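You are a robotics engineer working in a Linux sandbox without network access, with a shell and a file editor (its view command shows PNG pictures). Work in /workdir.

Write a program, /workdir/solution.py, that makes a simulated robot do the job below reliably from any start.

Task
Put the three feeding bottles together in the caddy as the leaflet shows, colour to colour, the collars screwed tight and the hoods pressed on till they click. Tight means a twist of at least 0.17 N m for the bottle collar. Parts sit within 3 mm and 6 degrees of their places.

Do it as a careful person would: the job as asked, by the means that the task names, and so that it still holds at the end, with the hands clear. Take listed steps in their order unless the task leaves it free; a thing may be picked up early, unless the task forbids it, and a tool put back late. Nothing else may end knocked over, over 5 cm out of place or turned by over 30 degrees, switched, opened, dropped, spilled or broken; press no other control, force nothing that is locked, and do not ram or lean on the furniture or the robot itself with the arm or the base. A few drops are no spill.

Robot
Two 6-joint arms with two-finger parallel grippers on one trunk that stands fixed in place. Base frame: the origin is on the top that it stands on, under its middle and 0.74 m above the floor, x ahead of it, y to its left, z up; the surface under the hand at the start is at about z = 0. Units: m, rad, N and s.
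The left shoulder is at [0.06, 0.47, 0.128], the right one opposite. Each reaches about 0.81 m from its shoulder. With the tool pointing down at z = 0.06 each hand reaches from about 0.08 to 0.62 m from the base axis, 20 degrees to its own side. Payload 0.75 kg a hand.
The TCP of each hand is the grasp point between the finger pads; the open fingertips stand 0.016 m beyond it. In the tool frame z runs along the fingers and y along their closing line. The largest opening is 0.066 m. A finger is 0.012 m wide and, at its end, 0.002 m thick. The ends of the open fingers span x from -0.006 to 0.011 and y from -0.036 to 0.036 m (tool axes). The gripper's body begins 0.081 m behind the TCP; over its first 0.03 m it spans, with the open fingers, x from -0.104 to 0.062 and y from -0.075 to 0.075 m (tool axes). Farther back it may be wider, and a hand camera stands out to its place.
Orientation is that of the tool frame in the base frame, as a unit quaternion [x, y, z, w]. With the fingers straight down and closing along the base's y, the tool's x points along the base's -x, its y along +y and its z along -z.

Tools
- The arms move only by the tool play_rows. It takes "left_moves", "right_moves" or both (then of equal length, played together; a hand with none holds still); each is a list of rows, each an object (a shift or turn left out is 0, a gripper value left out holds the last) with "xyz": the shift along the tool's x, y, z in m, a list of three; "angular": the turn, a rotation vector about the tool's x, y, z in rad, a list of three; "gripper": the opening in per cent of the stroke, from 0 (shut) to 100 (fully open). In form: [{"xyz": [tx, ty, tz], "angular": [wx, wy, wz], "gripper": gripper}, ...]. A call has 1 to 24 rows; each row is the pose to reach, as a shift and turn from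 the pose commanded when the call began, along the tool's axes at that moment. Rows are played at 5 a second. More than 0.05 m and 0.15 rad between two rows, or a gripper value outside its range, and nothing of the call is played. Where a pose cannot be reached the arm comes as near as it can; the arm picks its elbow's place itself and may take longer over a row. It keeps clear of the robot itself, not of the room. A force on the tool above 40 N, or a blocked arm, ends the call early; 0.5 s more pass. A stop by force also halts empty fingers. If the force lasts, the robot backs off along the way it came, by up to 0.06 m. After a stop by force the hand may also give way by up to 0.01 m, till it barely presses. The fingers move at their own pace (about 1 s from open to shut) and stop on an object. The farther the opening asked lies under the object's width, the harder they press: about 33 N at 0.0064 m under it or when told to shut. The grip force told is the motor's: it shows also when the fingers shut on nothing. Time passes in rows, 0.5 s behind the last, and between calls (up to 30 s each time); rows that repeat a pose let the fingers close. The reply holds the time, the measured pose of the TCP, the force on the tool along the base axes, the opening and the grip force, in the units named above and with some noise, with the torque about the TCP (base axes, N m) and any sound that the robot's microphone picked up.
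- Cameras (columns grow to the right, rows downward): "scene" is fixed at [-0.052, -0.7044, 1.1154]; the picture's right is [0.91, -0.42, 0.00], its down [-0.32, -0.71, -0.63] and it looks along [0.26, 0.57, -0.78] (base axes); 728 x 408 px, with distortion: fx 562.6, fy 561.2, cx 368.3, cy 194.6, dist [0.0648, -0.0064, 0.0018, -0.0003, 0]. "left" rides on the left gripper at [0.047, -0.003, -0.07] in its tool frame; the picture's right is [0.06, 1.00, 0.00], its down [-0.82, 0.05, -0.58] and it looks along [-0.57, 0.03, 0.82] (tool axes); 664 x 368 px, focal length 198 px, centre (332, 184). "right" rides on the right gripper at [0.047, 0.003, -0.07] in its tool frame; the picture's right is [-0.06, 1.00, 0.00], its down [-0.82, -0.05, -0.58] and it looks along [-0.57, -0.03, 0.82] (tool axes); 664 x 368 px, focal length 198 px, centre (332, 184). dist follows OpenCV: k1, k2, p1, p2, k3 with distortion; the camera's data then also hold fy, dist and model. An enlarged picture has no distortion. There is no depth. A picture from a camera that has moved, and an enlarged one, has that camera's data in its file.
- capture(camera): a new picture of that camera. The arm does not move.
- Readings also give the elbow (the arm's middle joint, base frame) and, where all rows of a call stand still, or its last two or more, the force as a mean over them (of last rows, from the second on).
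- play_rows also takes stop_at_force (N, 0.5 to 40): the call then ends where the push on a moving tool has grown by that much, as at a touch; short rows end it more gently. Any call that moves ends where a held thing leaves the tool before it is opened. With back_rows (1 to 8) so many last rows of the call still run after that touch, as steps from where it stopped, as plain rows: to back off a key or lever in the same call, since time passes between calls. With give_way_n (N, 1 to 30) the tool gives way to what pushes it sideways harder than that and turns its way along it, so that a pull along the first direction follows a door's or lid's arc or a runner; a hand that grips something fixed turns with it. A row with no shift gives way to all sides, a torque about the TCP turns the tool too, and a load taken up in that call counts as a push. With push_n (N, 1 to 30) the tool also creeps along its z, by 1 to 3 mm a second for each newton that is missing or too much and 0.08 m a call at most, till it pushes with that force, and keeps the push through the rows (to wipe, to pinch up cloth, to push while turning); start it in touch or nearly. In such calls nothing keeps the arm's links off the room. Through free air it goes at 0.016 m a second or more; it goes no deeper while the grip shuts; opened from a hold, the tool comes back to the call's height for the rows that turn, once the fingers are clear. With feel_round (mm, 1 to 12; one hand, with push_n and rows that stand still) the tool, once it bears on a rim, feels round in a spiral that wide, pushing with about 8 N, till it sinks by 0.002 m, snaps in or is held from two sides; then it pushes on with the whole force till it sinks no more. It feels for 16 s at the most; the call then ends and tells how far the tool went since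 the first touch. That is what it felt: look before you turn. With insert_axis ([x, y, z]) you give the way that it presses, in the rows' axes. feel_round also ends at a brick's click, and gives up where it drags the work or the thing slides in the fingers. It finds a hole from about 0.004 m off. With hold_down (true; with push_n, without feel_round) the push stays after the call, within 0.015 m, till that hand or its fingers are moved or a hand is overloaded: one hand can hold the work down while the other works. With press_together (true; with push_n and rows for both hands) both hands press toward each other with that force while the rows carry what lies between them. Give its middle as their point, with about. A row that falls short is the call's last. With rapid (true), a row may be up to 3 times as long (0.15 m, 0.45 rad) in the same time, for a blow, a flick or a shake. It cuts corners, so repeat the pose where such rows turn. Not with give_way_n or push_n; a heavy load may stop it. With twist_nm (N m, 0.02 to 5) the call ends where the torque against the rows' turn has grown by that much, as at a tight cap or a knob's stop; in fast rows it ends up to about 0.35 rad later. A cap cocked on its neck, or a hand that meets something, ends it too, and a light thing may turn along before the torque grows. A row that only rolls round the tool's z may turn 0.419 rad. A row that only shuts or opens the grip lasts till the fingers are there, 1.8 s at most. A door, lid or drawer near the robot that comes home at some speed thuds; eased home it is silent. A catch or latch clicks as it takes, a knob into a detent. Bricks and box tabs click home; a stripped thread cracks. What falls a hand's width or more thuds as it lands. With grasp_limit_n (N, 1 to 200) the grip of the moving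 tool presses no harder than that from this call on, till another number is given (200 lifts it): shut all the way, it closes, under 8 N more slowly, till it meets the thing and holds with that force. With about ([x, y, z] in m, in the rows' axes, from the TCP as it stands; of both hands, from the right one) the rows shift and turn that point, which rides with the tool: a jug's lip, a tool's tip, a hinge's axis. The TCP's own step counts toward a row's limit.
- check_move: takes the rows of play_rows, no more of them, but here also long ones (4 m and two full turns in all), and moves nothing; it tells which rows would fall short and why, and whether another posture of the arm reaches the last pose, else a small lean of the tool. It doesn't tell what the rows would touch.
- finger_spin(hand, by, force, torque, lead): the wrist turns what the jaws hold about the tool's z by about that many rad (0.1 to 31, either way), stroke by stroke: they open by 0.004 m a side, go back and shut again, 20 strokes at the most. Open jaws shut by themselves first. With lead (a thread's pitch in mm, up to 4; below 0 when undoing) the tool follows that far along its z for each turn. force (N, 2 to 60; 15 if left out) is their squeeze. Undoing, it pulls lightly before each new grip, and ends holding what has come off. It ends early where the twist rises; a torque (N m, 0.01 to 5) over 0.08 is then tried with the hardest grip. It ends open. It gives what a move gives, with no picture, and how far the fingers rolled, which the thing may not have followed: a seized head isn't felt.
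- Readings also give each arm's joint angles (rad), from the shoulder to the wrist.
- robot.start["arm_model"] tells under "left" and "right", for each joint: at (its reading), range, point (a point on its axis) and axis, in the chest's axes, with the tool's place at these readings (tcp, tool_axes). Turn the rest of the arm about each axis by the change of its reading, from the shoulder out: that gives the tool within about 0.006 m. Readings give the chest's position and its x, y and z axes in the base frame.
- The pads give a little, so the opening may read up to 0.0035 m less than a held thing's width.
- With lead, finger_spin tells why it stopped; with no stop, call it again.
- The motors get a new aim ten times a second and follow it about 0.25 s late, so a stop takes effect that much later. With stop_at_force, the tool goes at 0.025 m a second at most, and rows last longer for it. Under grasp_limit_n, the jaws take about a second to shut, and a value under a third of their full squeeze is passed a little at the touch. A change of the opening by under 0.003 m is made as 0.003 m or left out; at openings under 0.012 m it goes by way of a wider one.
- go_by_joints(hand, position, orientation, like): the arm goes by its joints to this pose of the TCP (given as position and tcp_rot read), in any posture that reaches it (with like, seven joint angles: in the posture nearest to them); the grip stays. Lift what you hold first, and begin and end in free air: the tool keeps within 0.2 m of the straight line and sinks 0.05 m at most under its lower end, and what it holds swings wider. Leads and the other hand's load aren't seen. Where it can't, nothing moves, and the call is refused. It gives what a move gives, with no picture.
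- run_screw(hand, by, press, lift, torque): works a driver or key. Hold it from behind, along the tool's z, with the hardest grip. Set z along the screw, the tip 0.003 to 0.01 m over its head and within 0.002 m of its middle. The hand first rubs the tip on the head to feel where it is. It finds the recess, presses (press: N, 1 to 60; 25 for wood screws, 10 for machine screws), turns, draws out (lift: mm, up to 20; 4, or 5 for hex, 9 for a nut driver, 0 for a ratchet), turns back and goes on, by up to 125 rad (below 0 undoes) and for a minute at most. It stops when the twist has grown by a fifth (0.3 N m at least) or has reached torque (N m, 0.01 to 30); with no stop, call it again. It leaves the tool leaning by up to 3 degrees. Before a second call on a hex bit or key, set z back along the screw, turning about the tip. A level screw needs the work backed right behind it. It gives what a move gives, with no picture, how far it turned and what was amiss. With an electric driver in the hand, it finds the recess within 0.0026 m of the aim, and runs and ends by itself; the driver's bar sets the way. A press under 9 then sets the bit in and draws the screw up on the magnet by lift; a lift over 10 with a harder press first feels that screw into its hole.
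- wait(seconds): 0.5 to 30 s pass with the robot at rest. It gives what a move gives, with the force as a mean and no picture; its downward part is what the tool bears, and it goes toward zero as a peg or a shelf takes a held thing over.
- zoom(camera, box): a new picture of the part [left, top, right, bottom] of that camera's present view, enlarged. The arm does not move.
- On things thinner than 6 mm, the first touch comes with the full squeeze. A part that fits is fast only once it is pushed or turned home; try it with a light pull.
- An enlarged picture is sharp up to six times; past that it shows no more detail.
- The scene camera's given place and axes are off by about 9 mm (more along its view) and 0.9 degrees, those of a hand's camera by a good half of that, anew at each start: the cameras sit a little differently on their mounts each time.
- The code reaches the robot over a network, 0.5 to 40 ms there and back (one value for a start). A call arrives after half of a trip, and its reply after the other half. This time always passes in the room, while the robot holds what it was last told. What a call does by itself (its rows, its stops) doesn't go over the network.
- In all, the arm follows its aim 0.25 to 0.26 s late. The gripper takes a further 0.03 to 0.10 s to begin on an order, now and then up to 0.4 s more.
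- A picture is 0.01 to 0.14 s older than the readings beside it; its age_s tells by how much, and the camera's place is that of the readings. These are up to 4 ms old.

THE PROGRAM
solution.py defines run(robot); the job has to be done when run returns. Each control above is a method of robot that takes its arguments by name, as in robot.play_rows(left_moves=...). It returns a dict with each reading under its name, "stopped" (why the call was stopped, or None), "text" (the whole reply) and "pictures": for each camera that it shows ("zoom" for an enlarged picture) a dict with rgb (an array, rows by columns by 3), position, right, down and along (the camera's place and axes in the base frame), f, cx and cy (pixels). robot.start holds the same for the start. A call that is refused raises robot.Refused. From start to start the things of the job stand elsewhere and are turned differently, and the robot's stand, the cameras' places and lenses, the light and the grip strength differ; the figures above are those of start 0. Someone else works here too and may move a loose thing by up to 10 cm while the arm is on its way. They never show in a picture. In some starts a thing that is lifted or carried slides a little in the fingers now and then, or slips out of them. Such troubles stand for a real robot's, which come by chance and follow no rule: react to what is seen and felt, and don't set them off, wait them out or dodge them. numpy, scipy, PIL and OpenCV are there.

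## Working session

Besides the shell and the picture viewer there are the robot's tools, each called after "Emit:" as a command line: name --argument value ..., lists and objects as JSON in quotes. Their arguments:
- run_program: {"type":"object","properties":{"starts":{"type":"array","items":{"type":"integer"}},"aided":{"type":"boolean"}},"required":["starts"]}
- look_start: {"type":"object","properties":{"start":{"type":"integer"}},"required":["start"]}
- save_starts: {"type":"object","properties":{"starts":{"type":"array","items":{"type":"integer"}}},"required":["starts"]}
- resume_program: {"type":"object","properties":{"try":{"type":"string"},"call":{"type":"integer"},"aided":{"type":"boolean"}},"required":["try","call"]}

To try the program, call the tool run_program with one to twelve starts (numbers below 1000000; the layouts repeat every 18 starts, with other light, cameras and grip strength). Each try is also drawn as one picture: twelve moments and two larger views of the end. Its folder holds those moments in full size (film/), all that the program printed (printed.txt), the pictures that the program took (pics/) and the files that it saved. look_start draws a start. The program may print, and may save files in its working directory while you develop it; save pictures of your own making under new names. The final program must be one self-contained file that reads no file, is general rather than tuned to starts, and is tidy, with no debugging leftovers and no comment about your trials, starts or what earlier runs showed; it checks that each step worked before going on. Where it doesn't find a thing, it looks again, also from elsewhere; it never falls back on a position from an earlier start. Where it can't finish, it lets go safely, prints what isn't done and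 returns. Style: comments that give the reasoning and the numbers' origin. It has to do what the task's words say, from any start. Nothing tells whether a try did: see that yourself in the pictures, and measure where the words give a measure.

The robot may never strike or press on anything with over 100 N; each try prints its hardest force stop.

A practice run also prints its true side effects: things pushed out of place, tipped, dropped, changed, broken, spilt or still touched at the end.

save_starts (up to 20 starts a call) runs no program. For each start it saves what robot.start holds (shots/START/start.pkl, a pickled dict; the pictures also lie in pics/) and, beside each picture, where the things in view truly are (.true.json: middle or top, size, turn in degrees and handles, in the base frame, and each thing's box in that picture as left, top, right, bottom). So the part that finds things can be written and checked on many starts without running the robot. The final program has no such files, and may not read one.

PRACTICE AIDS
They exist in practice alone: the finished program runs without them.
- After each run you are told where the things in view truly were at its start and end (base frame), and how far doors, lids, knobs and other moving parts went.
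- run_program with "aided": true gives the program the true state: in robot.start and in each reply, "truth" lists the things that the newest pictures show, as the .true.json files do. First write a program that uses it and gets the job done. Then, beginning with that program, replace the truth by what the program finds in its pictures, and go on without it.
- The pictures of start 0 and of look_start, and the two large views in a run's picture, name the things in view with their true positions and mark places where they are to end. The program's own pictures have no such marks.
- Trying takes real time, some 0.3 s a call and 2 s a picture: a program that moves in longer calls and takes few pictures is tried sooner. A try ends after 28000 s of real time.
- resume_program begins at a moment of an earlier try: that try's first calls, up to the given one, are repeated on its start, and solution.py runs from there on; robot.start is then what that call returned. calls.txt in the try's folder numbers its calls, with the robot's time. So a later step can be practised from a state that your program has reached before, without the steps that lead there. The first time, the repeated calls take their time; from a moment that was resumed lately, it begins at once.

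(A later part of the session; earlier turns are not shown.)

```bash
cd /workdir && ls -la . src dev runs | head -120 && cat src/a_arm.py
```

```text
.:
total 92
drwxr-xr-x  9 agent agent  4096 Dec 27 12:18 .
drwxr-xr-x 22 root  root   4096 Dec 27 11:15 ..
drwxr-xr-x  2 agent agent  4096 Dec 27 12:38 dev
drwxr-xr-x  2 agent agent  4096 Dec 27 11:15 pics
drwxr-xr-x 25 agent agent  4096 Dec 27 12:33 runs
drwxr-xr-x 20 agent agent  4096 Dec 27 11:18 shots
-rw-r--r--  1 agent agent 11936 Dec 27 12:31 solution.py
drwxr-xr-x  2 agent agent  4096 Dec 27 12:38 src
drwxr-xr-x  3 agent agent  4096 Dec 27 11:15 start0
-rw-r--r--  1 agent agent 44735 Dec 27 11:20 truth18.pkl
drwxr-xr-x  2 agent agent  4096 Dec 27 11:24 view

dev:
total 120
drwxr-xr-x 2 agent agent 4096 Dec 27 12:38 .
drwxr-xr-x 9 agent agent 4096 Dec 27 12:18 ..
-rw-r--r-- 1 agent agent 3659 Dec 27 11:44 ctl.py
-rw-r--r-- 1 agent agent 1403 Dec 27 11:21 e1.py
-rw-r--r-- 1 agent agent  845 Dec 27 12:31 e10.py
-rw-r--r-- 1 agent agent 1387 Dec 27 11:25 e2.py
-rw-r--r-- 1 agent agent 1653 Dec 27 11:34 e3.py
-rw-r--r-- 1 agent agent 1458 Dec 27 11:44 e4.py
-rw-r--r-- 1 agent agent  695 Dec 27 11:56 e5.py
-rw-r--r-- 1 agent agent 1368 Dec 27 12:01 e6.py
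-rw-r--r-- 1 agent agent 1573 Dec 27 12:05 e7.py
-rw-r--r-- 1 agent agent 1724 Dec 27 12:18 e8.py
-rw-r--r-- 1 agent agent  957 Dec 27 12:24 e9.py
-rw-r--r-- 1 agent agent  902 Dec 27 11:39 fit0.py
-rw-r--r-- 1 agent agent 2935 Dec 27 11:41 fit1.py
-rw-r--r-- 1 agent agent 1358 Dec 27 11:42 fit2.py
-rw-r--r-- 1 agent agent 1515 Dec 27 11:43 fit3.py
-rw-r--r-- 1 agent agent 1101 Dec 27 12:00 fit4.py
-rw-r--r-- 1 agent agent 1062 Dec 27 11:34 kin.py
-rw-r--r-- 1 agent agent 1397 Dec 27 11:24 kin0.py
-rw-r--r-- 1 agent agent  407 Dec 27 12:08 lp.py
-rw-r--r-- 1 agent agent  794 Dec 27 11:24 mont.py
-rw-r--r-- 1 agent agent 1126 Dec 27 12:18 rec.py
-rw-r--r-- 1 agent agent  192 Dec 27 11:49 show.sh
-rw-r--r-- 1 agent agent 2316 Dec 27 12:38 t_survey.py
-rw-r--r-- 1 agent agent 1142 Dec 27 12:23 util.py
-rw-r--r-- 1 agent agent 8776 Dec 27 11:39 vis0.py
-rw-r--r-- 1 agent agent 3454 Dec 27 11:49 xlib.py

runs:
total 100
drwxr-xr-x 25 agent agent 4096 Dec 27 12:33 .
drwxr-xr-x  9 agent agent 4096 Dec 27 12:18 ..
drwxr-xr-x  4 agent agent 4096 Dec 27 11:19 002_start0
drwxr-xr-x  4 agent agent 4096 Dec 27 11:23 003_start0
drwxr-xr-x  4 agent agent 4096 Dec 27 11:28 004_start0
drwxr-xr-x  4 agent agent 4096 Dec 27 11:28 004_start1
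drwxr-xr-x  4 agent agent 4096 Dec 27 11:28 004_start2
drwxr-xr-x  4 agent agent 4096 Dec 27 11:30 005_start0
drwxr-xr-x  4 agent agent 4096 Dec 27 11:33 006_start0
drwxr-xr-x  4 agent agent 4096 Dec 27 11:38 007_start0
drwxr-xr-x  4 agent agent 4096 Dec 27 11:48 008_start0
drwxr-xr-x  4 agent agent 4096 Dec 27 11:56 009_start0
drwxr-xr-x  4 agent agent 4096 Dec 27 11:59 010_start0
drwxr-xr-x  4 agent agent 4096 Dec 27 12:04 011_start0
drwxr-xr-x  4 agent agent 4096 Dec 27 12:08 012_start0
drwxr-xr-x  4 agent agent 4096 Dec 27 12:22 013_start0
drwxr-xr-x  4 agent agent 4096 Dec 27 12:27 014_start13
drwxr-xr-x  4 agent agent 4096 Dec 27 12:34 015_start0
drwxr-xr-x  4 agent agent 4096 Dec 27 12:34 015_start11
drwxr-xr-x  4 agent agent 4096 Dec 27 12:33 015_start14
drwxr-xr-x  4 agent agent 4096 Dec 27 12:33 015_start16
drwxr-xr-x  4 agent agent 4096 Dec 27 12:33 015_start3
drwxr-xr-x  4 agent agent 4096 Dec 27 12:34 015_start4
drwxr-xr-x  4 agent agent 4096 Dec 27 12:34 015_start5
drwxr-xr-x  4 agent agent 4096 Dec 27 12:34 015_start8

src:
total 48
drwxr-xr-x 2 agent agent  4096 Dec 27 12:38 .
drwxr-xr-x 9 agent agent  4096 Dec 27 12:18 ..
-rw-r--r-- 1 agent agent 10185 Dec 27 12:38 a_arm.py
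-rw-r--r-- 1 agent agent 16271 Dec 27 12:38 b_see.py
-rw-r--r-- 1 agent agent 12246 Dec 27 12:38 c_world.py
import cv2
import numpy as np
from scipy.spatial.transform import Rotation

UP = np.array([0., 0., 1.])
HANDS = ('left', 'right')


class Snag(Exception):
    """A step did not go as planned; it is tried again from a new look."""


# ---------------------------------------------------------------------------------------
# Arm geometry. Lengths are from the robot's arm model. Joints are listed from the
# shoulder out, without the fixed third one, and mirrored so that both arms count alike.
# ---------------------------------------------------------------------------------------
SHOULDER = {'left': np.array([.06, .47, .128]), 'right': np.array([.06, -.47, .128])}
MIRROR = {'left': np.array([-1, 1, 1, -1, 1, -1]), 'right': np.ones(6)}
UPPER_ARM, FOREARM, TOOL, ELBOW_KINK = .3059, .3, .1997, .1961
FULL_GAP = .066


def about_z(angle):
    c, s = np.cos(angle), np.sin(angle)
    return np.array([[c, -s, 0], [s, c, 0], [0, 0, 1.]])


def about_y(angle):
    c, s = np.cos(angle), np.sin(angle)
    return np.array([[c, 0, s], [0, 1., 0], [-s, 0, c]])


def turned(vector):
    return Rotation.from_rotvec(vector).as_matrix()


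def chain(hand, q):
    """The TCP, the tool's axes, and each joint's axis and a point on that axis."""
    base = about_z(q[0])
    forearm = base @ about_y(q[1] + q[2])
    rolled = forearm @ about_z(q[3])
    axes = rolled @ about_y(q[4]) @ about_z(q[5])
    shoulder = SHOULDER[hand]
    elbow = shoulder + UPPER_ARM * (base @ about_y(q[1] + ELBOW_KINK))[:, 2]
    wrist = elbow + FOREARM * forearm[:, 2]
    hinges = np.array([UP, base[:, 1], base[:, 1], forearm[:, 2], rolled[:, 1], axes[:, 2]])
    pivots = np.array([shoulder, shoulder, elbow, wrist, wrist, wrist])
    return wrist + TOOL * axes[:, 2], axes, hinges, pivots


def joints_for(hand, tcp, axes):
    """The elbow-up joint angles for a pose of the tool; None beyond the arm's length."""
    wrist = tcp - TOOL * axes[:, 2] - SHOULDER[hand]
    cosine = (wrist @ wrist - UPPER_ARM ** 2 - FOREARM ** 2) / (2 * UPPER_ARM * FOREARM)
    if abs(cosine) > 1:
        return None
    bearing, bend = np.arctan2(wrist[1], wrist[0]), np.arccos(cosine)
    pitch = (np.arctan2(np.hypot(*wrist[:2]), wrist[2])
             - np.arctan2(FOREARM * np.sin(bend), UPPER_ARM + FOREARM * cosine))
    rest = (about_z(bearing) @ about_y(pitch + bend)).T @ axes
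    roll = np.arctan2(rest[1, 2] * rest[0, 2], rest[0, 2] ** 2 + 1e-9)
    nod = np.arctan2(rest[0, 2] * np.cos(roll) + rest[1, 2] * np.sin(roll), rest[2, 2])
    rest = (about_z(roll) @ about_y(nod)).T @ rest
    return np.array([bearing, pitch - ELBOW_KINK, bend + ELBOW_KINK, roll, nod,
                     np.arctan2(rest[1, 0], rest[0, 0])])


# A stance is [radius, bearing, height, yaw, lean]: the TCP in polar terms about the
# shoulder, the tool's heading against that bearing, and how far the fingers lean from the
# vertical along that heading. The closing line is always level, as upright parts need.
def tool_axes(heading, lean):
    return about_z(heading) @ about_y(np.pi - lean)


def stance_at(hand, point, yaw, lean):
    dx, dy = point[:2] - SHOULDER[hand][:2]
    return np.array([np.hypot(dx, dy), np.arctan2(dy, dx), point[2], yaw, lean])


def stance_pose(hand, stance):
    radius, bearing, height, yaw, lean = stance
    x, y = SHOULDER[hand][:2] + radius * np.array([np.cos(bearing), np.sin(bearing)])
    return np.array([x, y, height]), tool_axes(bearing + yaw, lean)


def stance_joints(hand, stance):
    return joints_for(hand, *stance_pose(hand, stance))


def friction_band(q):
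    """Middle and half-width (rad) of the lead, command less reading, within which each
    joint sticks. Fitted to the resting errors of slow moves; it grows with the lever."""
    tool = TOOL * (np.sin(q[1] + q[2]) * np.cos(q[4])
                   + np.cos(q[1] + q[2]) * np.sin(q[4]) * np.cos(q[3]))
    lever = (UPPER_ARM * np.sin(q[1] + ELBOW_KINK) + FOREARM * np.sin(q[1] + q[2])
             + .3 * tool - .3)
    middle = np.array([0, -13.2 - 64 * lever, -6, 0, -1.5 - 20 * tool, 0])
    width = np.array([2.5, 13.7 + 31 * lever, 7, 2.7, 3.8, 3])
    return middle / 1000, width / 1000


# N m per rad, from how far the joints give under a known push.
STIFFNESS = np.array([150., 350., 350., 30., 80., 20.])


class Arm:
    """Moves one arm in true coordinates, making up for its offsets and its friction."""

    def __init__(self, robot, hand):
        self.robot, self.hand = robot, hand
        self.offsets = np.zeros(6)    # true joint angles less the read ones
        self.command = None           # rows count from this pose
        self.load = None              # the thing between the fingers
        self.note(robot.start)

    def note(self, reply):
        angles = np.delete(reply[self.hand + '_joint angles'], 2)
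        self.reading = angles * MIRROR[self.hand]
        self.gap = reply[self.hand + '_finger_gap']
        self.moment = np.array(reply[self.hand + '_moment'])

    def pose(self):
        return chain(self.hand, self.reading + self.offsets)[:2]

    def carried(self):
        """The load where it is now; self.load holds it in the tool's frame."""
        tcp, axes = self.pose()
        return self.load.moved(tcp + axes @ self.load.foot, axes @ self.load.frame)

    def stance(self):
        tcp, axes = self.pose()
        stance = stance_at(self.hand, tcp, 0, 0)
        level = about_z(stance[1]).T @ axes
        stance[3] = np.arctan2(-level[0, 1], level[1, 1])
        fingers = about_z(stance[3]).T @ level[:, 2]
        stance[4] = np.arctan2(fingers[0], -fingers[2])
        return stance

    def anchor(self):
        """Commands the arm to where it is, so that the commanded pose is known again."""
        self.command = chain(self.hand, self.reading + friction_band(self.reading)[0])[:2]
        like = np.insert(self.reading * MIRROR[self.hand], 2, 0)
        try:
            self.note(self.robot.go_by_joints(
                hand=self.hand, position=self.command[0].tolist(), like=like.tolist(),
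                orientation=Rotation.from_matrix(self.command[1]).as_quat().tolist()))
        except self.robot.Refused:
            self.note(self.robot.wait(seconds=.5))

    def play(self, commands, gaps=None, **options):
        """Plays joint commands as rows; gaps holds an opening or None for each."""
        origin, axes = self.command
        rows, turn = [], np.zeros(3)
        for q, gap in zip(commands, gaps or [None] * len(commands)):
            pose = chain(self.hand, q)[:2]
            last, turn = turn, Rotation.from_matrix(axes.T @ pose[1]).as_rotvec()
            if turn @ last < -4:      # past half a turn: count on in the same sense
                turn -= 2 * np.pi * turn / np.linalg.norm(turn)
            rows.append({'xyz': ((pose[0] - origin) @ axes).tolist(), 'angular': turn.tolist()})
            if gap is not None:
                rows[-1]['gripper'] = 100 * min(gap / FULL_GAP, 1)
        reply = self.robot.play_rows(**{self.hand + '_moves': rows}, **options)
        self.command = pose
        self.note(reply)
        if reply['stopped']:
            self.command = None
            raise Snag('the move was stopped: %s' % reply['stopped'])
        return reply

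    def glide(self, *goals, pace=.032, rest=0, push=0., gap=None, **options):
        """Goes through the stances, easing in and out of each, at about pace metres a row.
        rest adds standing rows; push (N) leans on what lies under the tool."""
        if self.command is None:
            self.anchor()
        stance, legs = self.stance(), []
        for goal in goals:
            legs += self.legs(stance, goal, pace)
            stance = goal
        commands, last = [], self.reading + self.offsets
        for leg in legs:
            if len(commands) + len(leg) + rest > 24:
                self.play(commands, [gap] * len(commands), **options)
                commands = []
            for q in leg:
                # Each joint is led by its friction in the way that it has to go.
                way = np.where(np.abs(q - last) > 8e-4 / len(leg), np.sign(q - last), 0)
                commands.append(self.lead(q, way, push))
                last = q
        commands += commands[-1:] * rest
        return self.play(commands, [gap] * len(commands), **options)

    def legs(self, start, goal, pace):
        """True joint angles from one stance to another, in pieces that fit into a call."""
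        change = goal - start
        way = np.linalg.norm([change[0], change[1] * max(start[0], goal[0]), change[2]])
        turn = np.hypot(change[1] + change[3], change[4])
        # Easing peaks at 1.5 times the mean speed, and a row may turn by 0.15 rad.
        count = int(np.ceil(max(way / pace, turn / .092))) + 1
        if count > 21:
            middle = (start + goal) / 2
            return self.legs(start, middle, pace) + self.legs(middle, goal, pace)
        shares = np.arange(1, count + 1) / count
        leg = [stance_joints(self.hand, start + change * s * s * (3 - 2 * s)) for s in shares]
        if any(q is None for q in leg):
            raise Snag('the way leads out of reach')
        return [leg]

    def lead(self, q, way, push=0.):
        """The command that brings the joints to the true angles q."""
        middle, width = friction_band(q)
        tcp, _, hinges, pivots = chain(self.hand, q)
        torque = -push * np.cross(hinges, tcp - pivots)[:, 2]
        return q - self.offsets + middle + way * width + torque / STIFFNESS

    def settle(self, goal, pace=.02, tolerance=8e-4):
        """Goes to a stance, and takes out what the friction has left of the error."""
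        for _ in range(3):
            self.glide(goal, pace=pace)
            error = self.pose()[0] - stance_pose(self.hand, goal)[0]
            if np.linalg.norm(error * [1, 1, .5]) < tolerance:
                break

    def grip(self, gap, force=200):
        """Opens or shuts the fingers, with the joints at ease so that they can give."""
        if self.command is None:
            self.anchor()
        ease = self.lead(self.reading + self.offsets, 0)
        return self.play([ease, ease], [None, gap], grasp_limit_n=force)
```

```bash
cd /workdir && cat src/b_see.py
```

```text
# ---------------------------------------------------------------------------------------
# The parts. All are round, so each is told by its profile: (radius, height) in mm from the
# foot up, fitted to its outline in close pictures. Of a clear bottle only the coloured
# band shows well; it is a thin ring, and the glass counts only as hiding what is behind.
# ---------------------------------------------------------------------------------------
PROFILE = {kind: np.array(points) / 1000 for kind, points in {
    'ring': [(32, 4.6), (31.9, 33.7), (27.4, 33.7), (27.3, 4.6)],
    'bottle': [(26.1, 68.7), (26.1, 82.6), (26, 82.6), (26, 68.7)],
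    'glass': [(26, 0), (26, 92), (19, 101), (19, 112)],
    'vent': [(11.7, 0), (14.8, 5.2), (14.8, 20.1), (18.5, 20.1), (18.5, 27.2), (10.2, 27.2),
             (10.2, 30.5), (9, 31.3)],
    'teat': [(18.5, 0), (18.5, 3.2), (14, 3.2), (13.8, 10), (12.1, 16.6), (6.6, 22),
             (5.3, 27.7), (6, 32.7), (4.1, 37.4)],
    'collar': [(26, 0), (26, 15.6), (22.1, 15.6), (22.1, 25.8)],
    'hood': [(25.4, 0), (25.1, 15.1), (21.7, 37.5), (13.8, 46.5), (1.9, 48.1)]}.items()}
HOLLOW = ('ring', 'bottle')
# Hue ranges in degrees, and the least saturation. The amber teats count as orange.
TINTS = {'orange': (20, 88, .3), 'green': (120, 188, .2), 'blue': (195, 250, .2),
         'purple': (280, 345, .2)}
TINT_NUMBER = {colour: number for number, colour in enumerate(TINTS, 1)}
COLOURS = ('green', 'orange', 'purple')
KINDS = {'green': ('ring', 'bottle', 'collar', 'hood'), 'blue': ('vent',),
         'purple': ('ring', 'bottle', 'collar', 'hood'),
         'orange': ('ring', 'bottle', 'collar', 'hood', 'teat')}


def on_the_top(points):
    """Whether points lie over the part of the table that the arms can work on."""
    x, y = points[..., 0], points[..., 1]
    return (x > -.02) & (np.hypot(x - .06, np.abs(y) - .47) < .78) & (np.abs(y) < .76)


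class Thing:
    """A part or a ring of the caddy. frame holds its axes, with any squash by the grip."""

    def __init__(self, kind, colour, foot, frame=np.eye(3)):
        self.kind, self.colour, self.foot, self.frame = kind, colour, np.array(foot), frame
        self.solid = PROFILE['glass' if kind == 'bottle' else kind]
        self.radius, self.height = self.solid.max(0)
        self.trust = 0.       # rises when it is seen, falls when it is missed
        self.stack = []       # of a ring: the parts put into it, from the bottle up
        self.ring = None      # of a part: the ring that it has been put into

    def __str__(self):
        return self.kind if self.kind in ('vent', 'teat') else self.colour + ' ' + self.kind

    def moved(self, foot, frame=None):
        return Thing(self.kind, self.colour, foot, self.frame if frame is None else frame)

    def middle(self):
        return self.foot + self.frame[:, 2] * PROFILE[self.kind][:, 1].mean()

    def blocks(self, eye, rays, far=1e3, coloured=False):
        """Which rays, eye + t * ray with t up to far, meet the thing or its coloured part."""
        profile = PROFILE[self.kind] if coloured else self.solid
        inverse = np.linalg.inv(self.frame)
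        start, step = inverse @ (eye - self.foot), rays @ inverse.T
        rise = np.where(np.abs(step[:, 2:]) < 1e-9, 1e-9, step[:, 2:])
        walls = np.diff(profile[:, 1]) > 0
        (r0, z0), (r1, z1) = profile[:-1][walls].T, profile[1:][walls].T
        t0, t1 = (z0 - start[2]) / rise, (z1 - start[2]) / rise
        first, last = np.maximum(np.minimum(t0, t1), 0), np.minimum(np.maximum(t0, t1), far)
        # Inside a piece of cone, a t^2 + 2 b t + c is below zero.
        slope = (r1 - r0) / (z1 - z0)
        radius, growth = r0 + slope * (start[2] - z0), slope * rise
        a = (step[:, :2] ** 2).sum(1, keepdims=True) - growth ** 2 + 1e-15
        b = (step[:, :2] @ start[:2])[:, None] - radius * growth
        c = start[:2] @ start[:2] - radius ** 2
        t = np.array([first, last, np.clip(-b / a, first, last)])
        hit = ((last > first) & (((a * t + 2 * b) * t + c).min(0) < 0)).any(1)
        if profile is PROFILE[self.kind] and self.kind in HOLLOW:
            ends = [np.hypot(*(start[:2] + t * step[:, :2]).T) for t in (t0, t1)]
            hit &= np.maximum(*ends) > profile[-1, 0]
        return hit

    def outline(self, eye, pixel):
        """Points where the sight lines from eye graze the thing, about 2.5 pixels (each
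        that many metres wide) apart, and the outward normals there."""
        profile, inverse = PROFILE[self.kind], np.linalg.inv(self.frame)
        x, y, high = inverse @ (eye - self.foot)
        away = max(np.hypot(x, y), 1e-6)
        sides = np.diff(profile, axis=0)
        lengths = np.linalg.norm(sides, axis=1)
        faces = np.vstack([[0, -1], sides[:, ::-1] * [1, -1] / lengths[:, None],
                           [0, -1 if self.kind in HOLLOW else 1]])
        # A rim is on the outline where one of its two faces is seen and the other is not.
        count = int(np.clip(2.5 * self.radius / pixel, 20, 64))
        angles = (np.arange(count) + .5) * 2 * np.pi / count
        before, after = [f[:, :1] * (away * np.cos(angles) - profile[:, :1])
                         + f[:, 1:] * (high - profile[:, 1:]) for f in (faces[:-1], faces[1:])]
        convex = faces[:-1, 0] * faces[1:, 1] > faces[:-1, 1] * faces[1:, 0]
        rims, spots = np.nonzero((before * after < 0) & convex[:, None])
        before, after = before[rims, spots, None], after[rims, spots, None]
        normals = [np.abs(after) * faces[rims] + np.abs(before) * faces[rims + 1]]
        places, angles = [profile[rims]], [angles[spots]]
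        # A wall is on the outline along the two lines where it turns out of sight.
        for corner, side, length, face in zip(profile, sides, lengths, faces[1:]):
            reach = face @ (corner - [0, high])
            if face[0] > .05 and abs(reach) < face[0] * away:
                count = int(np.clip(length * away / np.hypot(away, high) / pixel / 2.5, 1, 12))
                shares = (np.arange(2 * count) // 2 + .5) / count
                places.append(corner + shares[:, None] * side)
                normals.append(np.tile(face, (2 * count, 1)))
                angles.append(np.tile([1, -1], count) * np.arccos(reach / face[0] / away))
        angles = np.concatenate(angles)
        spin = about_z(np.arctan2(y, x))
        points, normals = [
            np.c_[v[:, 0] * np.cos(angles), v[:, 0] * np.sin(angles), v[:, 1]] @ spin.T
            for v in (np.vstack(places), np.vstack(normals))]
        normals = normals @ inverse
        normals /= np.linalg.norm(normals, axis=1, keepdims=True)
        # The band shows from outside only.
        shown = away * np.cos(angles) > (.0259 if self.kind == 'bottle' else -np.inf)
        return (self.foot + points @ self.frame.T)[shown], normals[shown]


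class Picture:
    """A picture sorted into tints, with the best known pose of its camera."""

    def __init__(self, shot, eye, axes):
        self.eye, self.axes, self.focal = eye, axes, shot['f']
        self.centre = np.array([shot['cx'], shot['cy']]) - .5
        image = cv2.GaussianBlur(np.asarray(shot['rgb'], np.float32), (0, 0), .7)
        self.size = np.array(image.shape[1::-1])
        # The table is grey, so it tells the colour cast and the level of light.
        grid = np.mgrid[4:self.size[0]:8, 4:self.size[1]:8].reshape(2, -1).T
        samples = image[grid[:, 1], grid[:, 0]]
        level = samples.mean(1)
        table = (level > .5 * np.percentile(level, 90)) & (np.ptp(samples, axis=1) < .25 * level)
        within = table & on_the_top(self.ground(grid))
        white = np.median(samples[within if within.sum() > 50 else table], axis=0)
        red, green, blue = cv2.split(image * (128 / white).astype(np.float32))
        self.grey = (red + green + blue) / 3
        self.chroma = cv2.merge([red - green, (red + green) / 2 - blue])
        strength, hue = cv2.cartToPolar(*cv2.split(self.chroma), angleInDegrees=True)
        saturation = strength / (self.grey + 15)
        self.tint = np.zeros(self.grey.shape, np.uint8)
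        for colour, (low, high, least) in TINTS.items():
            self.tint[(hue > low) & (hue < high) & (saturation > least)] = TINT_NUMBER[colour]
        # Fingers and arms are black; nothing is known of what lies behind them.
        self.dark = (self.grey < 58) & (self.tint == 0)

    def project(self, points):
        """Pixels and depths of points."""
        seen = (points - self.eye) @ self.axes
        depth = np.maximum(seen[..., 2], 1e-4)
        return seen[..., :2] / depth[..., None] * self.focal + self.centre, depth

    def rays(self, pixels):
        flat = (np.asarray(pixels) - self.centre) / self.focal
        return flat @ self.axes[:, :2].T + self.axes[:, 2]

    def ground(self, pixels, height=0.):
        """Where the pixels' sight lines come down to that height."""
        rays = self.rays(pixels)
        return self.eye + rays * (height - self.eye[2]) / np.minimum(rays[..., 2:], -1e-3)

    def at(self, layer, pixels):
        """The layer's values at the nearest pixels."""
        u, v = np.moveaxis(np.clip(np.rint(pixels), 0, self.size - 1).astype(int), -1, 0)
        return layer[v, u]

    def holds(self, pixels, margin):
        return ((pixels > margin) & (pixels < self.size - 1 - margin)).all(-1)

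    def trace(self, thing, others):
        """The thing's outline where it should show: points, normals, pixels, the normals in
        the picture, metres per pixel, and the share of the whole outline that this is."""
        depth = self.project(thing.middle())[1]
        points, normals = thing.outline(self.eye, depth / self.focal)
        pixels, depths = self.project(points)
        across = (normals @ self.axes)[:, :2]
        spread = np.linalg.norm(across, axis=1)
        across /= spread[:, None]
        inner, outer = self.rays(pixels - across), self.rays(pixels + 2 * across)
        edge = (thing.blocks(self.eye, inner, coloured=True)
                & ~thing.blocks(self.eye, outer, coloured=True))
        shown = edge & self.holds(pixels, 4) & (depths > .015)
        sight = thing.middle() - self.eye
        for other in others:
            line = other.foot + other.frame[:, 2] * other.height / 2 - self.eye
            apart = np.linalg.norm(np.cross(line, sight)) / np.linalg.norm(sight)
            if shown.any() and apart < .07 + .04 * np.linalg.norm(line) / np.linalg.norm(sight):
                for rays in (inner, outer):
                    shown &= ~other.blocks(self.eye, rays, far=depths[:, None] - .003)
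                if other.colour == thing.colour:
                    shown &= ~other.blocks(self.eye, outer, coloured=True)
        metres = depths * spread / self.focal
        return (*[v[shown] for v in (points, normals, pixels, across, metres)],
                shown.sum() / max(edge.sum(), 1))

    def slide(self, things, others, window):
        """The shift in the picture, up to window pixels, that lays the outlines best on
        their tints: the tint just inside them and not just outside."""
        stride = 1 + int(window / 14)
        steps = np.arange(-int(window / stride), int(window / stride) + 1) * stride
        shifts = np.stack(np.meshgrid(steps, steps), -1).reshape(-1, 1, 2)
        score = np.zeros(len(shifts))
        for thing in things:
            rest = [other for other in others + things if other is not thing]
            _, _, pixels, across, _, _ = self.trace(thing, rest)
            inside, outside = [self.at(self.tint, pixels + side * across + shifts)
                               == TINT_NUMBER[thing.colour] for side in (-1.2, 2 + stride)]
            score += (inside & ~outside).sum(1)
        nearness = 1 - .15 * np.linalg.norm(shifts[:, 0], axis=1) / window
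        return shifts[np.argmax((score + .01) * nearness), 0]

    def edges(self, colour, pixels, across, reach):
        """How far out from each pixel the tint ends (to a fraction of a pixel), whether
        such an end was found, and whether something black is beside it."""
        steps = np.arange(-reach - 2.5, reach + 2.6, .5)
        lines = (pixels[:, None] + steps[:, None] * across[:, None]).astype(np.float32)
        hue = np.radians(np.mean(TINTS[colour][:2]))
        value = cv2.remap(self.chroma, lines, None, cv2.INTER_LINEAR,
                          borderMode=cv2.BORDER_REPLICATE) @ [np.cos(hue), np.sin(hue)]
        tinted = self.at(self.tint, lines) == TINT_NUMBER[colour]
        drop = value[:, 3:-7] + value[:, 4:-6] - value[:, 6:-4] - value[:, 7:-3]
        ends = (tinted[:, 1:-9] | tinted[:, 3:-7]) & (value[:, 10:] < .6 * value[:, 2:-8])
        score = np.where(ends, drop, 0) * (1 - .3 * np.abs(steps[5:-5]) / reach)
        rows, best = np.arange(len(pixels)), score.argmax(1)
        peak = np.clip(best, 1, drop.shape[1] - 2)
        left, middle, right = [drop[rows, peak + k] for k in (-1, 0, 1)]
        offset = steps[5 + peak] + .25 * np.clip(
            (left - right) / np.minimum(left - 2 * middle + right, -1e-6), -1, 1)
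        found = (score[rows, best] > 6) & (best == peak)
        beside = pixels + (np.where(found, offset, 0) + 2.5)[:, None] * across
        return offset, found, self.at(self.dark, beside)

    def fit(self, thing, others, spread, axes=np.eye(3), shift=(0, 0), held=False):
        """A copy of the thing, moved so that its outline lies on the picture's edges.

        spread says how far it may be off along and about the axes, and in its squash along
        the second axis. The copy carries the covariance of that, the share of its outline
        that should show (shown), and the share of this that was found (support)."""
        pixel, depth = self.project(thing.middle())
        change = np.zeros(8)      # the last number is a common bias of the edges, in pixels
        change[:3] = (self.rays(pixel + shift) - self.rays(pixel)) * depth @ axes
        prior = np.diag(1 / np.r_[spread, .25] ** 2)
        for reach in (4, 3, 2, None):
            squash = np.eye(3) + change[6] * np.outer(axes[:, 1], axes[:, 1])
            copy = thing.moved(thing.foot + axes @ change[:3],
                               turned(axes @ change[3:6]) @ squash @ thing.frame)
            points, normals, pixels, across, metres, share = self.trace(copy, others)
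            copy.shown = copy.support = copy.count = 0
            if len(points) < 6:
                return copy
            offset, found, black = self.edges(thing.colour, pixels, across, reach or 2)
            # A held part stands out against the fingers; others are cut off by them.
            clear = ~(black & ~found if held else black)
            found &= clear
            if reach is None or found.sum() < 5:
                break
            arm, normals = (points - copy.foot)[found] @ axes, normals[found] @ axes
            slopes = np.c_[normals, np.cross(arm, normals), arm[:, 1] * normals[:, 1]]
            slopes = np.c_[slopes / metres[found, None], np.ones(len(arm))]
            wanted = offset[found] + .17 + slopes[:, :7] @ change[:7]
            noise = np.hypot(.45, 1.5e-4 / metres[found])
            for scale in (6, 3, 2, 1.5):
                weight = 1 / (noise ** 2 + ((wanted - slopes @ change) / scale) ** 2)
                covariance = np.linalg.inv(slopes.T * weight @ slopes + prior)
                change = covariance @ (slopes.T @ (weight * wanted))
        copy.shown = share * clear.mean()
        if reach is None:
            copy.count = (found & (np.abs(offset) < .8 + 4e-4 / metres)).sum()
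            copy.support, copy.covariance = copy.count / max(clear.sum(), 1), covariance
        return copy

    def looks_right(self, thing):
        """Collar and hood look alike from above, but the collar has a dark hole."""
        if thing.kind not in ('collar', 'hood'):
            return True
        angles = np.arange(12) * np.pi / 6
        circle = np.c_[np.cos(angles), np.sin(angles), np.zeros(12)]
        top = thing.foot + UP * (.024 if thing.kind == 'collar' else .04)
        hole, rim = [np.median(self.at(self.grey, self.project(top + r * circle)[0]))
                     for r in (.005, .0185)]
        return (hole < .8 * rim) == (thing.kind == 'collar')
```

```bash
cd /workdir && cat src/c_world.py; cat dev/rec.py dev/util.py dev/t_survey.py dev/e10.py
```

```text
# ---------------------------------------------------------------------------------------
# What is where. One Kalman filter holds the arms' joint offsets, the cameras' mounting
# errors and the places of all things, so that every picture improves all of them.
# ---------------------------------------------------------------------------------------
FIRST_STATE = {'left': 0, 'right': 12, 'scene': 24}
JITTER = slice(30, 36)        # what is left of one picture's error of pose
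JITTER_SPREAD = np.r_[[7e-4] * 3, [2e-3] * 3]


def loose_spread(picture, thing):
    """For an upright thing whose place is left to the picture alone."""
    return np.r_[[.08 * np.linalg.norm(thing.foot - picture.eye)] * 3, [1e-4] * 4]


class World:
    def __init__(self, robot, arms):
        self.robot, self.arms = robot, arms
        self.things = []      # all but the held ones, in the order of their x, y in the state
        # Sized after the errors told for the readings and for the cameras.
        arm = [.02, .02, .02, .04, .04, .06] + [.004] * 3 + [.008] * 3
        spread = np.r_[arm, arm, [.008] * 3, [.012] * 3, JITTER_SPREAD]
        self.state, self.covariance = np.zeros(36), np.diag(spread ** 2)
        self.mounts = {}
        for hand, arm in arms.items():
            tcp, axes = arm.pose()
            eye, view = self.told_pose(robot.start['pictures'][hand])
            self.mounts[hand] = (eye - tcp) @ axes, axes.T @ view

    @staticmethod
    def told_pose(shot):
        return (np.array(shot['position']),
                Rotation.from_matrix(np.c_[shot['right'], shot['down'], shot['along']]).as_matrix())

    def camera(self, name, shot, state):
        """The camera's true place and axes by the state, and how they (shift, turn) change
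        with it."""
        eye, view = self.told_pose(shot)
        first, slopes = FIRST_STATE[name], np.zeros((6, len(state)))
        if name == 'scene':
            axes, errors = np.eye(3), state[first:first + 6]
            slopes[:, first:first + 6] = np.eye(6)
        else:
            place, turn = self.mounts[name]
            read = joints_for(name, eye - view @ turn.T @ place, view @ turn.T)
            tcp, axes, hinges, pivots = chain(name, read + state[first:first + 6])
            eye, view, errors = tcp + axes @ place, axes @ turn, state[first + 6:first + 12]
            slopes[:, first:first + 6] = np.c_[np.cross(hinges, eye - pivots), hinges].T
            slopes[:, first + 6:first + 12] = np.kron(np.eye(2), axes)
        slopes[:, JITTER] = np.eye(6)
        jitter = state[JITTER]
        return (eye + axes @ errors[:3] + jitter[:3],
                turned(axes @ errors[3:] + jitter[3:]) @ view, slopes)

    def slot(self, thing):
        first = 36 + 2 * self.things.index(thing)
        return np.array([first, first + 1])

    def add(self, thing, spread):
        self.things.append(thing)
        self.state = np.r_[self.state, thing.foot[:2]]
        self.covariance = np.pad(self.covariance, (0, 2))
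        self.loosen([thing], spread)

    def remove(self, thing):
        kept = np.delete(np.arange(len(self.state)), self.slot(thing))
        self.state, self.covariance = self.state[kept], self.covariance[np.ix_(kept, kept)]
        self.things.remove(thing)

    def loosen(self, things, spread):
        """Allows that the things have shifted together by about that much."""
        for slots in np.array([self.slot(thing) for thing in things]).T:
            self.covariance[np.ix_(slots, slots)] += spread ** 2

    def expect(self, name, shot, things, state):
        """The things' feet in the camera's axes, and how these change with the state."""
        eye, view, slopes = self.camera(name, shot, state)
        feet, rows = [], []
        for thing in things:
            slot = self.slot(thing)
            line = np.r_[state[slot], thing.foot[2]] - eye
            row = np.cross(line, slopes[3:].T).T - slopes[:3]
            row[[0, 1], slot] += 1
            feet.append(line @ view)
            rows.append(view.T @ row)
        return np.concatenate(feet), np.vstack(rows)

    def correct(self, name, shot, picture, fits, may_shift):
        """Takes in the fitted things. One that disagrees with the rest has been shifted, if
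        may_shift, or else is left out. Returns the things that agreed."""
        things, freed = list(fits), []
        while things:
            seen = np.concatenate([(fits[t].foot - picture.eye) @ picture.axes for t in things])
            noise = np.zeros((len(seen), len(seen)))
            for i, thing in enumerate(things):
                floor = np.hypot(2e-4, .2 * seen[3 * i + 2] / picture.focal)
                noise[3 * i:3 * i + 3, 3 * i:3 * i + 3] = (
                    picture.axes.T @ fits[thing].covariance[:3, :3] @ picture.axes
                    + floor ** 2 * np.eye(3))
            state = self.state
            for _ in range(3):
                expected, slopes = self.expect(name, shot, things, state)
                weight = np.linalg.inv(slopes @ self.covariance @ slopes.T + noise)
                pull = weight @ (seen - expected + slopes @ (state - self.state))
                state = self.state + self.covariance @ slopes.T @ pull
            blocks = [slice(i, i + 3) for i in range(0, len(seen), 3)]
            misfit = [pull[b] @ np.linalg.solve(weight[b, b], pull[b]) for b in blocks]
            worst = things[int(np.argmax(misfit))]
            if max(misfit) < 22:      # chi-square with three degrees: rarely passed by chance
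                gain = self.covariance @ slopes.T
                shrunk = self.covariance - gain @ weight @ gain.T
                self.adopt(state, (shrunk + shrunk.T) / 2)
                picture.eye, picture.axes, _ = self.camera(name, shot, state)
                break
            if may_shift and worst not in freed:
                freed.append(worst)
                self.loosen([worst], .004)
            else:
                things.remove(worst)
        return things

    def adopt(self, state, covariance):
        self.state, self.covariance = state, covariance
        for thing in self.things:
            thing.foot = np.r_[state[self.slot(thing)], thing.foot[2]]
        for hand, arm in self.arms.items():
            arm.offsets = state[FIRST_STATE[hand]:FIRST_STATE[hand] + 6]

    def others(self, *but):
        held = [arm.carried() for arm in self.arms.values() if arm.load]
        return [thing for thing in self.things if thing not in but] + held

    def see(self, name, shot):
        """Takes in a picture. It is returned, with the things that it confirms as .seen."""
        self.state[JITTER] = self.covariance[JITTER] = self.covariance[:, JITTER] = 0
        self.covariance[JITTER, JITTER] = np.diag(JITTER_SPREAD ** 2)
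        if name != 'scene':       # the offsets change a little with the posture
            joints = FIRST_STATE[name] + np.arange(6)
            self.covariance[joints, joints] += 3e-4 ** 2
        eye, view, slopes = self.camera(name, shot, self.state)
        picture = Picture(shot, eye, view)
        if np.trace((slopes @ self.covariance @ slopes.T)[3:, 3:]) > .012 ** 2:
            # While the camera's pose is vague, only things that are one of a kind can be
            # told apart. They set it right for the rest.
            single = [t for t in self.things if t.kind not in ('vent', 'teat')]
            fits = self.follow(name, shot, picture, single)
            self.correct(name, shot, picture, {t: f for t, f in fits.items() if sound(f)}, False)
        fits = self.follow(name, shot, picture, self.things)
        good = {t: f for t, f in fits.items() if sound(f) and (t.ring or picture.looks_right(f))}
        picture.seen = self.correct(name, shot, picture, good, True)
        for thing, fit in fits.items():
            if thing in picture.seen:
                thing.trust = min(thing.trust + 1, 3)
            elif fit.shown > .6 and fit.support < .4:
                thing.trust -= 2
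        self.discover(name, shot, picture)
        for thing in list(self.things):
            if thing.trust < 0 and not thing.ring and not thing.stack:
                self.remove(thing)
        return picture

    def follow(self, name, shot, picture, things):
        """Fits each known thing in view, looking as widely as its place is in doubt."""
        fits = {}
        for thing in things:
            pixel, depth = picture.project(thing.middle())
            if picture.holds(pixel, -15) and depth > .03:
                rows = self.expect(name, shot, [thing], self.state)[1]
                doubt = np.sqrt(np.trace((rows @ self.covariance @ rows.T)[:2, :2]))
                window = np.clip(3 * doubt * picture.focal / depth, 4, 45)
                others = self.others(thing)
                shift = picture.slide([thing], others, window)
                fits[thing] = picture.fit(thing, others, loose_spread(picture, thing), shift=shift)
        return fits

    def discover(self, name, shot, picture):
        """Tries the profiles on each patch of tint that no known thing accounts for."""
        found = {}
        for colour in TINTS:
            patch = (picture.tint == TINT_NUMBER[colour]).astype(np.uint8)
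            count, labels, stats, middles = cv2.connectedComponentsWithStats(patch)
            for label in np.nonzero(stats[:, 4] >= 25)[0][1:]:
                spot = picture.ground(middles[label], .03)
                scale = picture.focal / picture.project(spot)[1]
                if not (on_the_top(spot) and 8e-5 < stats[label, 4] / scale ** 2 < .02):
                    continue
                left, top, width, height = stats[label, :4]
                pixels = np.argwhere(labels[top:top + height, left:left + width] == label)
                pixels = pixels[::1 + len(pixels) // 300, ::-1] + [left, top]
                known = np.zeros(len(pixels), bool)
                for thing in self.others():
                    if thing.colour == colour and (thing in picture.seen or thing.ring
                                                   or thing not in self.things):
                        known |= thing.blocks(picture.eye, picture.rays(pixels))
                if known.mean() < .7:
                    found.update(self.identify(picture, colour, pixels[~known]))
        agreed = self.correct(name, shot, picture, found, False)
        for thing in found:
            near = [t for t in self.things if t is not thing and not t.ring
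                    and np.linalg.norm(t.foot - thing.foot) < .035]
            if thing not in agreed or any(t in picture.seen or t.stack for t in near):
                self.remove(thing)
                continue
            for stale in near:
                stale.trust = -1
            thing.trust = 1
            picture.seen.append(thing)

    def identify(self, picture, colour, pixels):
        """Adds the upright thing that fits these pixels best, if one fits well."""
        others = [t for t in self.others() if t in picture.seen or t.ring or t not in self.things]
        best, best_score = None, .68
        for kind in KINDS[colour]:
            height = PROFILE[kind][:, 1].mean()
            guess = Thing(kind, colour, picture.ground(pixels.mean(0), height) - UP * height)
            shift = picture.slide([guess], others, max(4, np.ptp(pixels, axis=0).max() / 2))
            middle = picture.ground(picture.project(guess.middle())[0] + shift, height)
            guess = guess.moved(middle - UP * height)
            fit = picture.fit(guess, others, loose_spread(picture, guess))
            # A wrong profile fits only nearer or farther than the table is.
            score = fit.support - 2 * abs(fit.foot[2] / picture.eye[2])
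            if (score > best_score and fit.shown > .6 and fit.count >= 12
                    and on_the_top(fit.foot) and picture.looks_right(fit)):
                best, best_score = fit, score
        if best is None:
            return {}
        thing = Thing(best.kind, colour, best.foot * [1, 1, 0])
        self.add(thing, .05)
        return {thing: best}


def sound(fit):
    """Whether enough of the outline was found to go by."""
    return fit.support > .65 and fit.count >= 10 and fit.shown > .2

# ---- development recorder ----
import pickle, time, traceback
LOGF = open('log.txt', 'w')
def say(*a):
    print(*a, file=LOGF); LOGF.flush()
class Recorder:
    def __init__(s, robot):
        s.r = robot; s.Refused = robot.Refused; s.f = open('log.pkl', 'wb'); s.n = 0; s.truth = {}; s.clock = 0
        s.start = dict(robot.start)
        if 'left_position' not in s.start: s.start.update(robot.wait(seconds=.5))
        pickle.dump(('start', {}, s.start), s.f)
    def __getattr__(s, name):
        def call(**k):
            s.n += 1
            try: r = getattr(s.r, name)(**k)
            except s.Refused as e:
                pickle.dump((name, k, str(e)), s.f); say(f'#{s.n} {name} REFUSED {e}'); raise
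            o = dict(r); o['pictures'] = {c: {a: b for a, b in p.items() if a != 'rgb'} for c, p in r.get('pictures', {}).items()}
            pickle.dump((name, k, o), s.f); s.f.flush(); s.last = r; s.clock = r.get('clock', s.clock)
            if r.get('stopped') or r.get('heard'): say(f'#{s.n} {name} t={s.clock} stopped={r.get("stopped")} heard={r.get("heard")}')
            return r
        return call
import pickle,glob,cv2,numpy as np,sys
np.set_printoptions(suppress=True,linewidth=220,precision=4)
def load(d,pics=True):
    f=open(f'{d}/log.pkl','rb'); L=[]
    while True:
        try: L.append(pickle.load(f))
        except Exception: break
    fs=[x for x in sorted(glob.glob(f'{d}/pics/*.png')) if not x.split('/')[-1].startswith('000')]; k=0
    for e in L[1:]:
        if isinstance(e[2],dict):
            for c,p in e[2]['pictures'].items():
                if k<len(fs): p['file']=fs[k]; k+=1
                if pics: p['rgb']=np.ascontiguousarray(cv2.imread(p['file'])[...,::-1])
    return L
def mont(ims,cols=2,out='view/m.png',labels=None,scale=1.):
    ims=[cv2.resize(i,None,fx=scale,fy=scale,interpolation=cv2.INTER_AREA) if scale!=1 else i for i in ims]
    H=max(i.shape[0] for i in ims);W=max(i.shape[1] for i in ims); rows=-(-len(ims)//cols)
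    M=np.zeros((H*rows,W*cols,3),np.uint8)
    for k,i in enumerate(ims):
        M[(k//cols)*H:(k//cols)*H+i.shape[0],(k%cols)*W:(k%cols)*W+i.shape[1]]=i
        if labels: cv2.putText(M,str(labels[k]),((k%cols)*W+4,(k//cols)*H+16),0,.5,(0,255,255),1)
    cv2.imwrite(out,M)
import time,os
exec(open('dev/util.py').read())
for f in('a_arm','b_see','c_world'): exec(open(f'src/{f}.py').read())
TR=pickle.load(open('truth18.pkl','rb'))
def truth(s):
    o=[]
    for t in TR[s%18]:
        k=t['name'].split()[-1]; c=np.array(t['centre'][:2])
        if k=='caddy': a=np.radians(t['yaw']); o+=[('ring',c+i*.095*np.array([np.cos(a),np.sin(a)])) for i in(-1,0,1)]
        else: o.append((k,c))
    return o
def draw(shot,pic,W,z=1):
    im=cv2.resize(np.clip(shot['rgb'][...,::-1]*1.2,0,255).astype(np.uint8),None,fx=z,fy=z)
    for t in W.others():
        if pic.project(t.middle())[1]<.03: continue
        px=pic.trace(t,W.others(t) if t in W.things else [])[2]
        for p in px: cv2.circle(im,tuple(np.rint((p+.5)*z-.5).astype(int).tolist()),0,(255,255,255) if t in pic.seen else (0,0,255),-1)
        if len(px): cv2.putText(im,t.kind[0]+t.kind[-1],tuple((px.min(0)*z).astype(int).tolist()),0,.35,(0,255,255))
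    return im
class R: pass
def survey(d,show=False):
    L=load(d); s=int(d.split('start')[1]); r=R(); r.start=L[0][2]; arms={h:Arm(r,h) for h in HANDS}; W=World(r,arms); T=truth(s); ims=[]; t0=time.process_time(); n=[]; W.pics=[]
    for e in L[1:]:
        if 'left_position' in e[2]:
            for a in arms.values(): a.note(e[2])
        for c,shot in e[2]['pictures'].items():
            name=e[1]['camera']; pic=W.see(name,shot); n.append(f'{len(pic.seen)}/{len(W.things)}'); W.pics.append((name,shot,pic))
            if show: ims.append(cv2.resize(draw(shot,pic,W),(664,368)))
    err=[];bad=[];used=set()
    for t in W.things:
        dd=[np.linalg.norm(t.foot[:2]-c) if k==t.kind else 9 for k,c in T]; j=int(np.argmin(dd))
        if dd[j]<.02 and j not in used: err.append(dd[j]*1e3); used.add(j)
        else: bad.append(f'{t} {t.foot[:2].round(3)} {t.trust}')
    print(s,f'{time.process_time()-t0:.1f}s',' '.join(n),'err',np.round([np.median(err),max(err)],1),'false',bad,'missing',[(k,c) for j,(k,c) in enumerate(T) if j not in used],'weak',[str(t) for t in W.things if t.trust<2])
    print('     ',(W.state[:24]*1e3).round(0).astype(int).tolist(),'sd',(np.sqrt(np.diag(W.covariance)[:12])*1e3).round(1).tolist())
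    if show: mont(ims[:4]+ims[5:10],3,scale=.95)
    return W
if __name__=='__main__':
    for d in sys.argv[1:]: survey(d,len(sys.argv)==2)
SURVEY=[(.17,.22,.30,0,.1),(.33,.22,.30,0,.3),(.43,.25,.29,-.3,.35),(.38,.38,.28,-1.57,.2),(.30,.50,.28,.5,.15)]
def run(robot):
    robot=Recorder(robot)
    for hand,sg in(('left',1),('right',-1)):
        A=Arm(robot,hand)
        for x,y,z,head,lean in SURVEY:
            s=stance_at(hand,np.array([x,sg*y,z]),0,lean); s[3]=sg*head-s[1]; A.glide(s,rest=2); robot.capture(camera=hand)
        A.glide(np.array([.3,sg*.3,.27,0,0]),rest=2); robot.capture(camera=hand)
    p=robot.start['pictures']['scene']; P=np.array([[x,y,0] for x in(.05,.7) for y in(-.6,.65)]); Q=(P-p['position'])@np.column_stack([p['right'],p['down'],p['along']]); uv=Q[:,:2]/Q[:,2:]*p['f']+[p['cx'],p['cy']]
    H,W=p['rgb'].shape[:2]; box=np.r_[np.maximum(uv.min(0),0),np.minimum(uv.max(0),[W,H])].astype(int).tolist(); say(box)
    robot.zoom(camera='scene',box=box)
```

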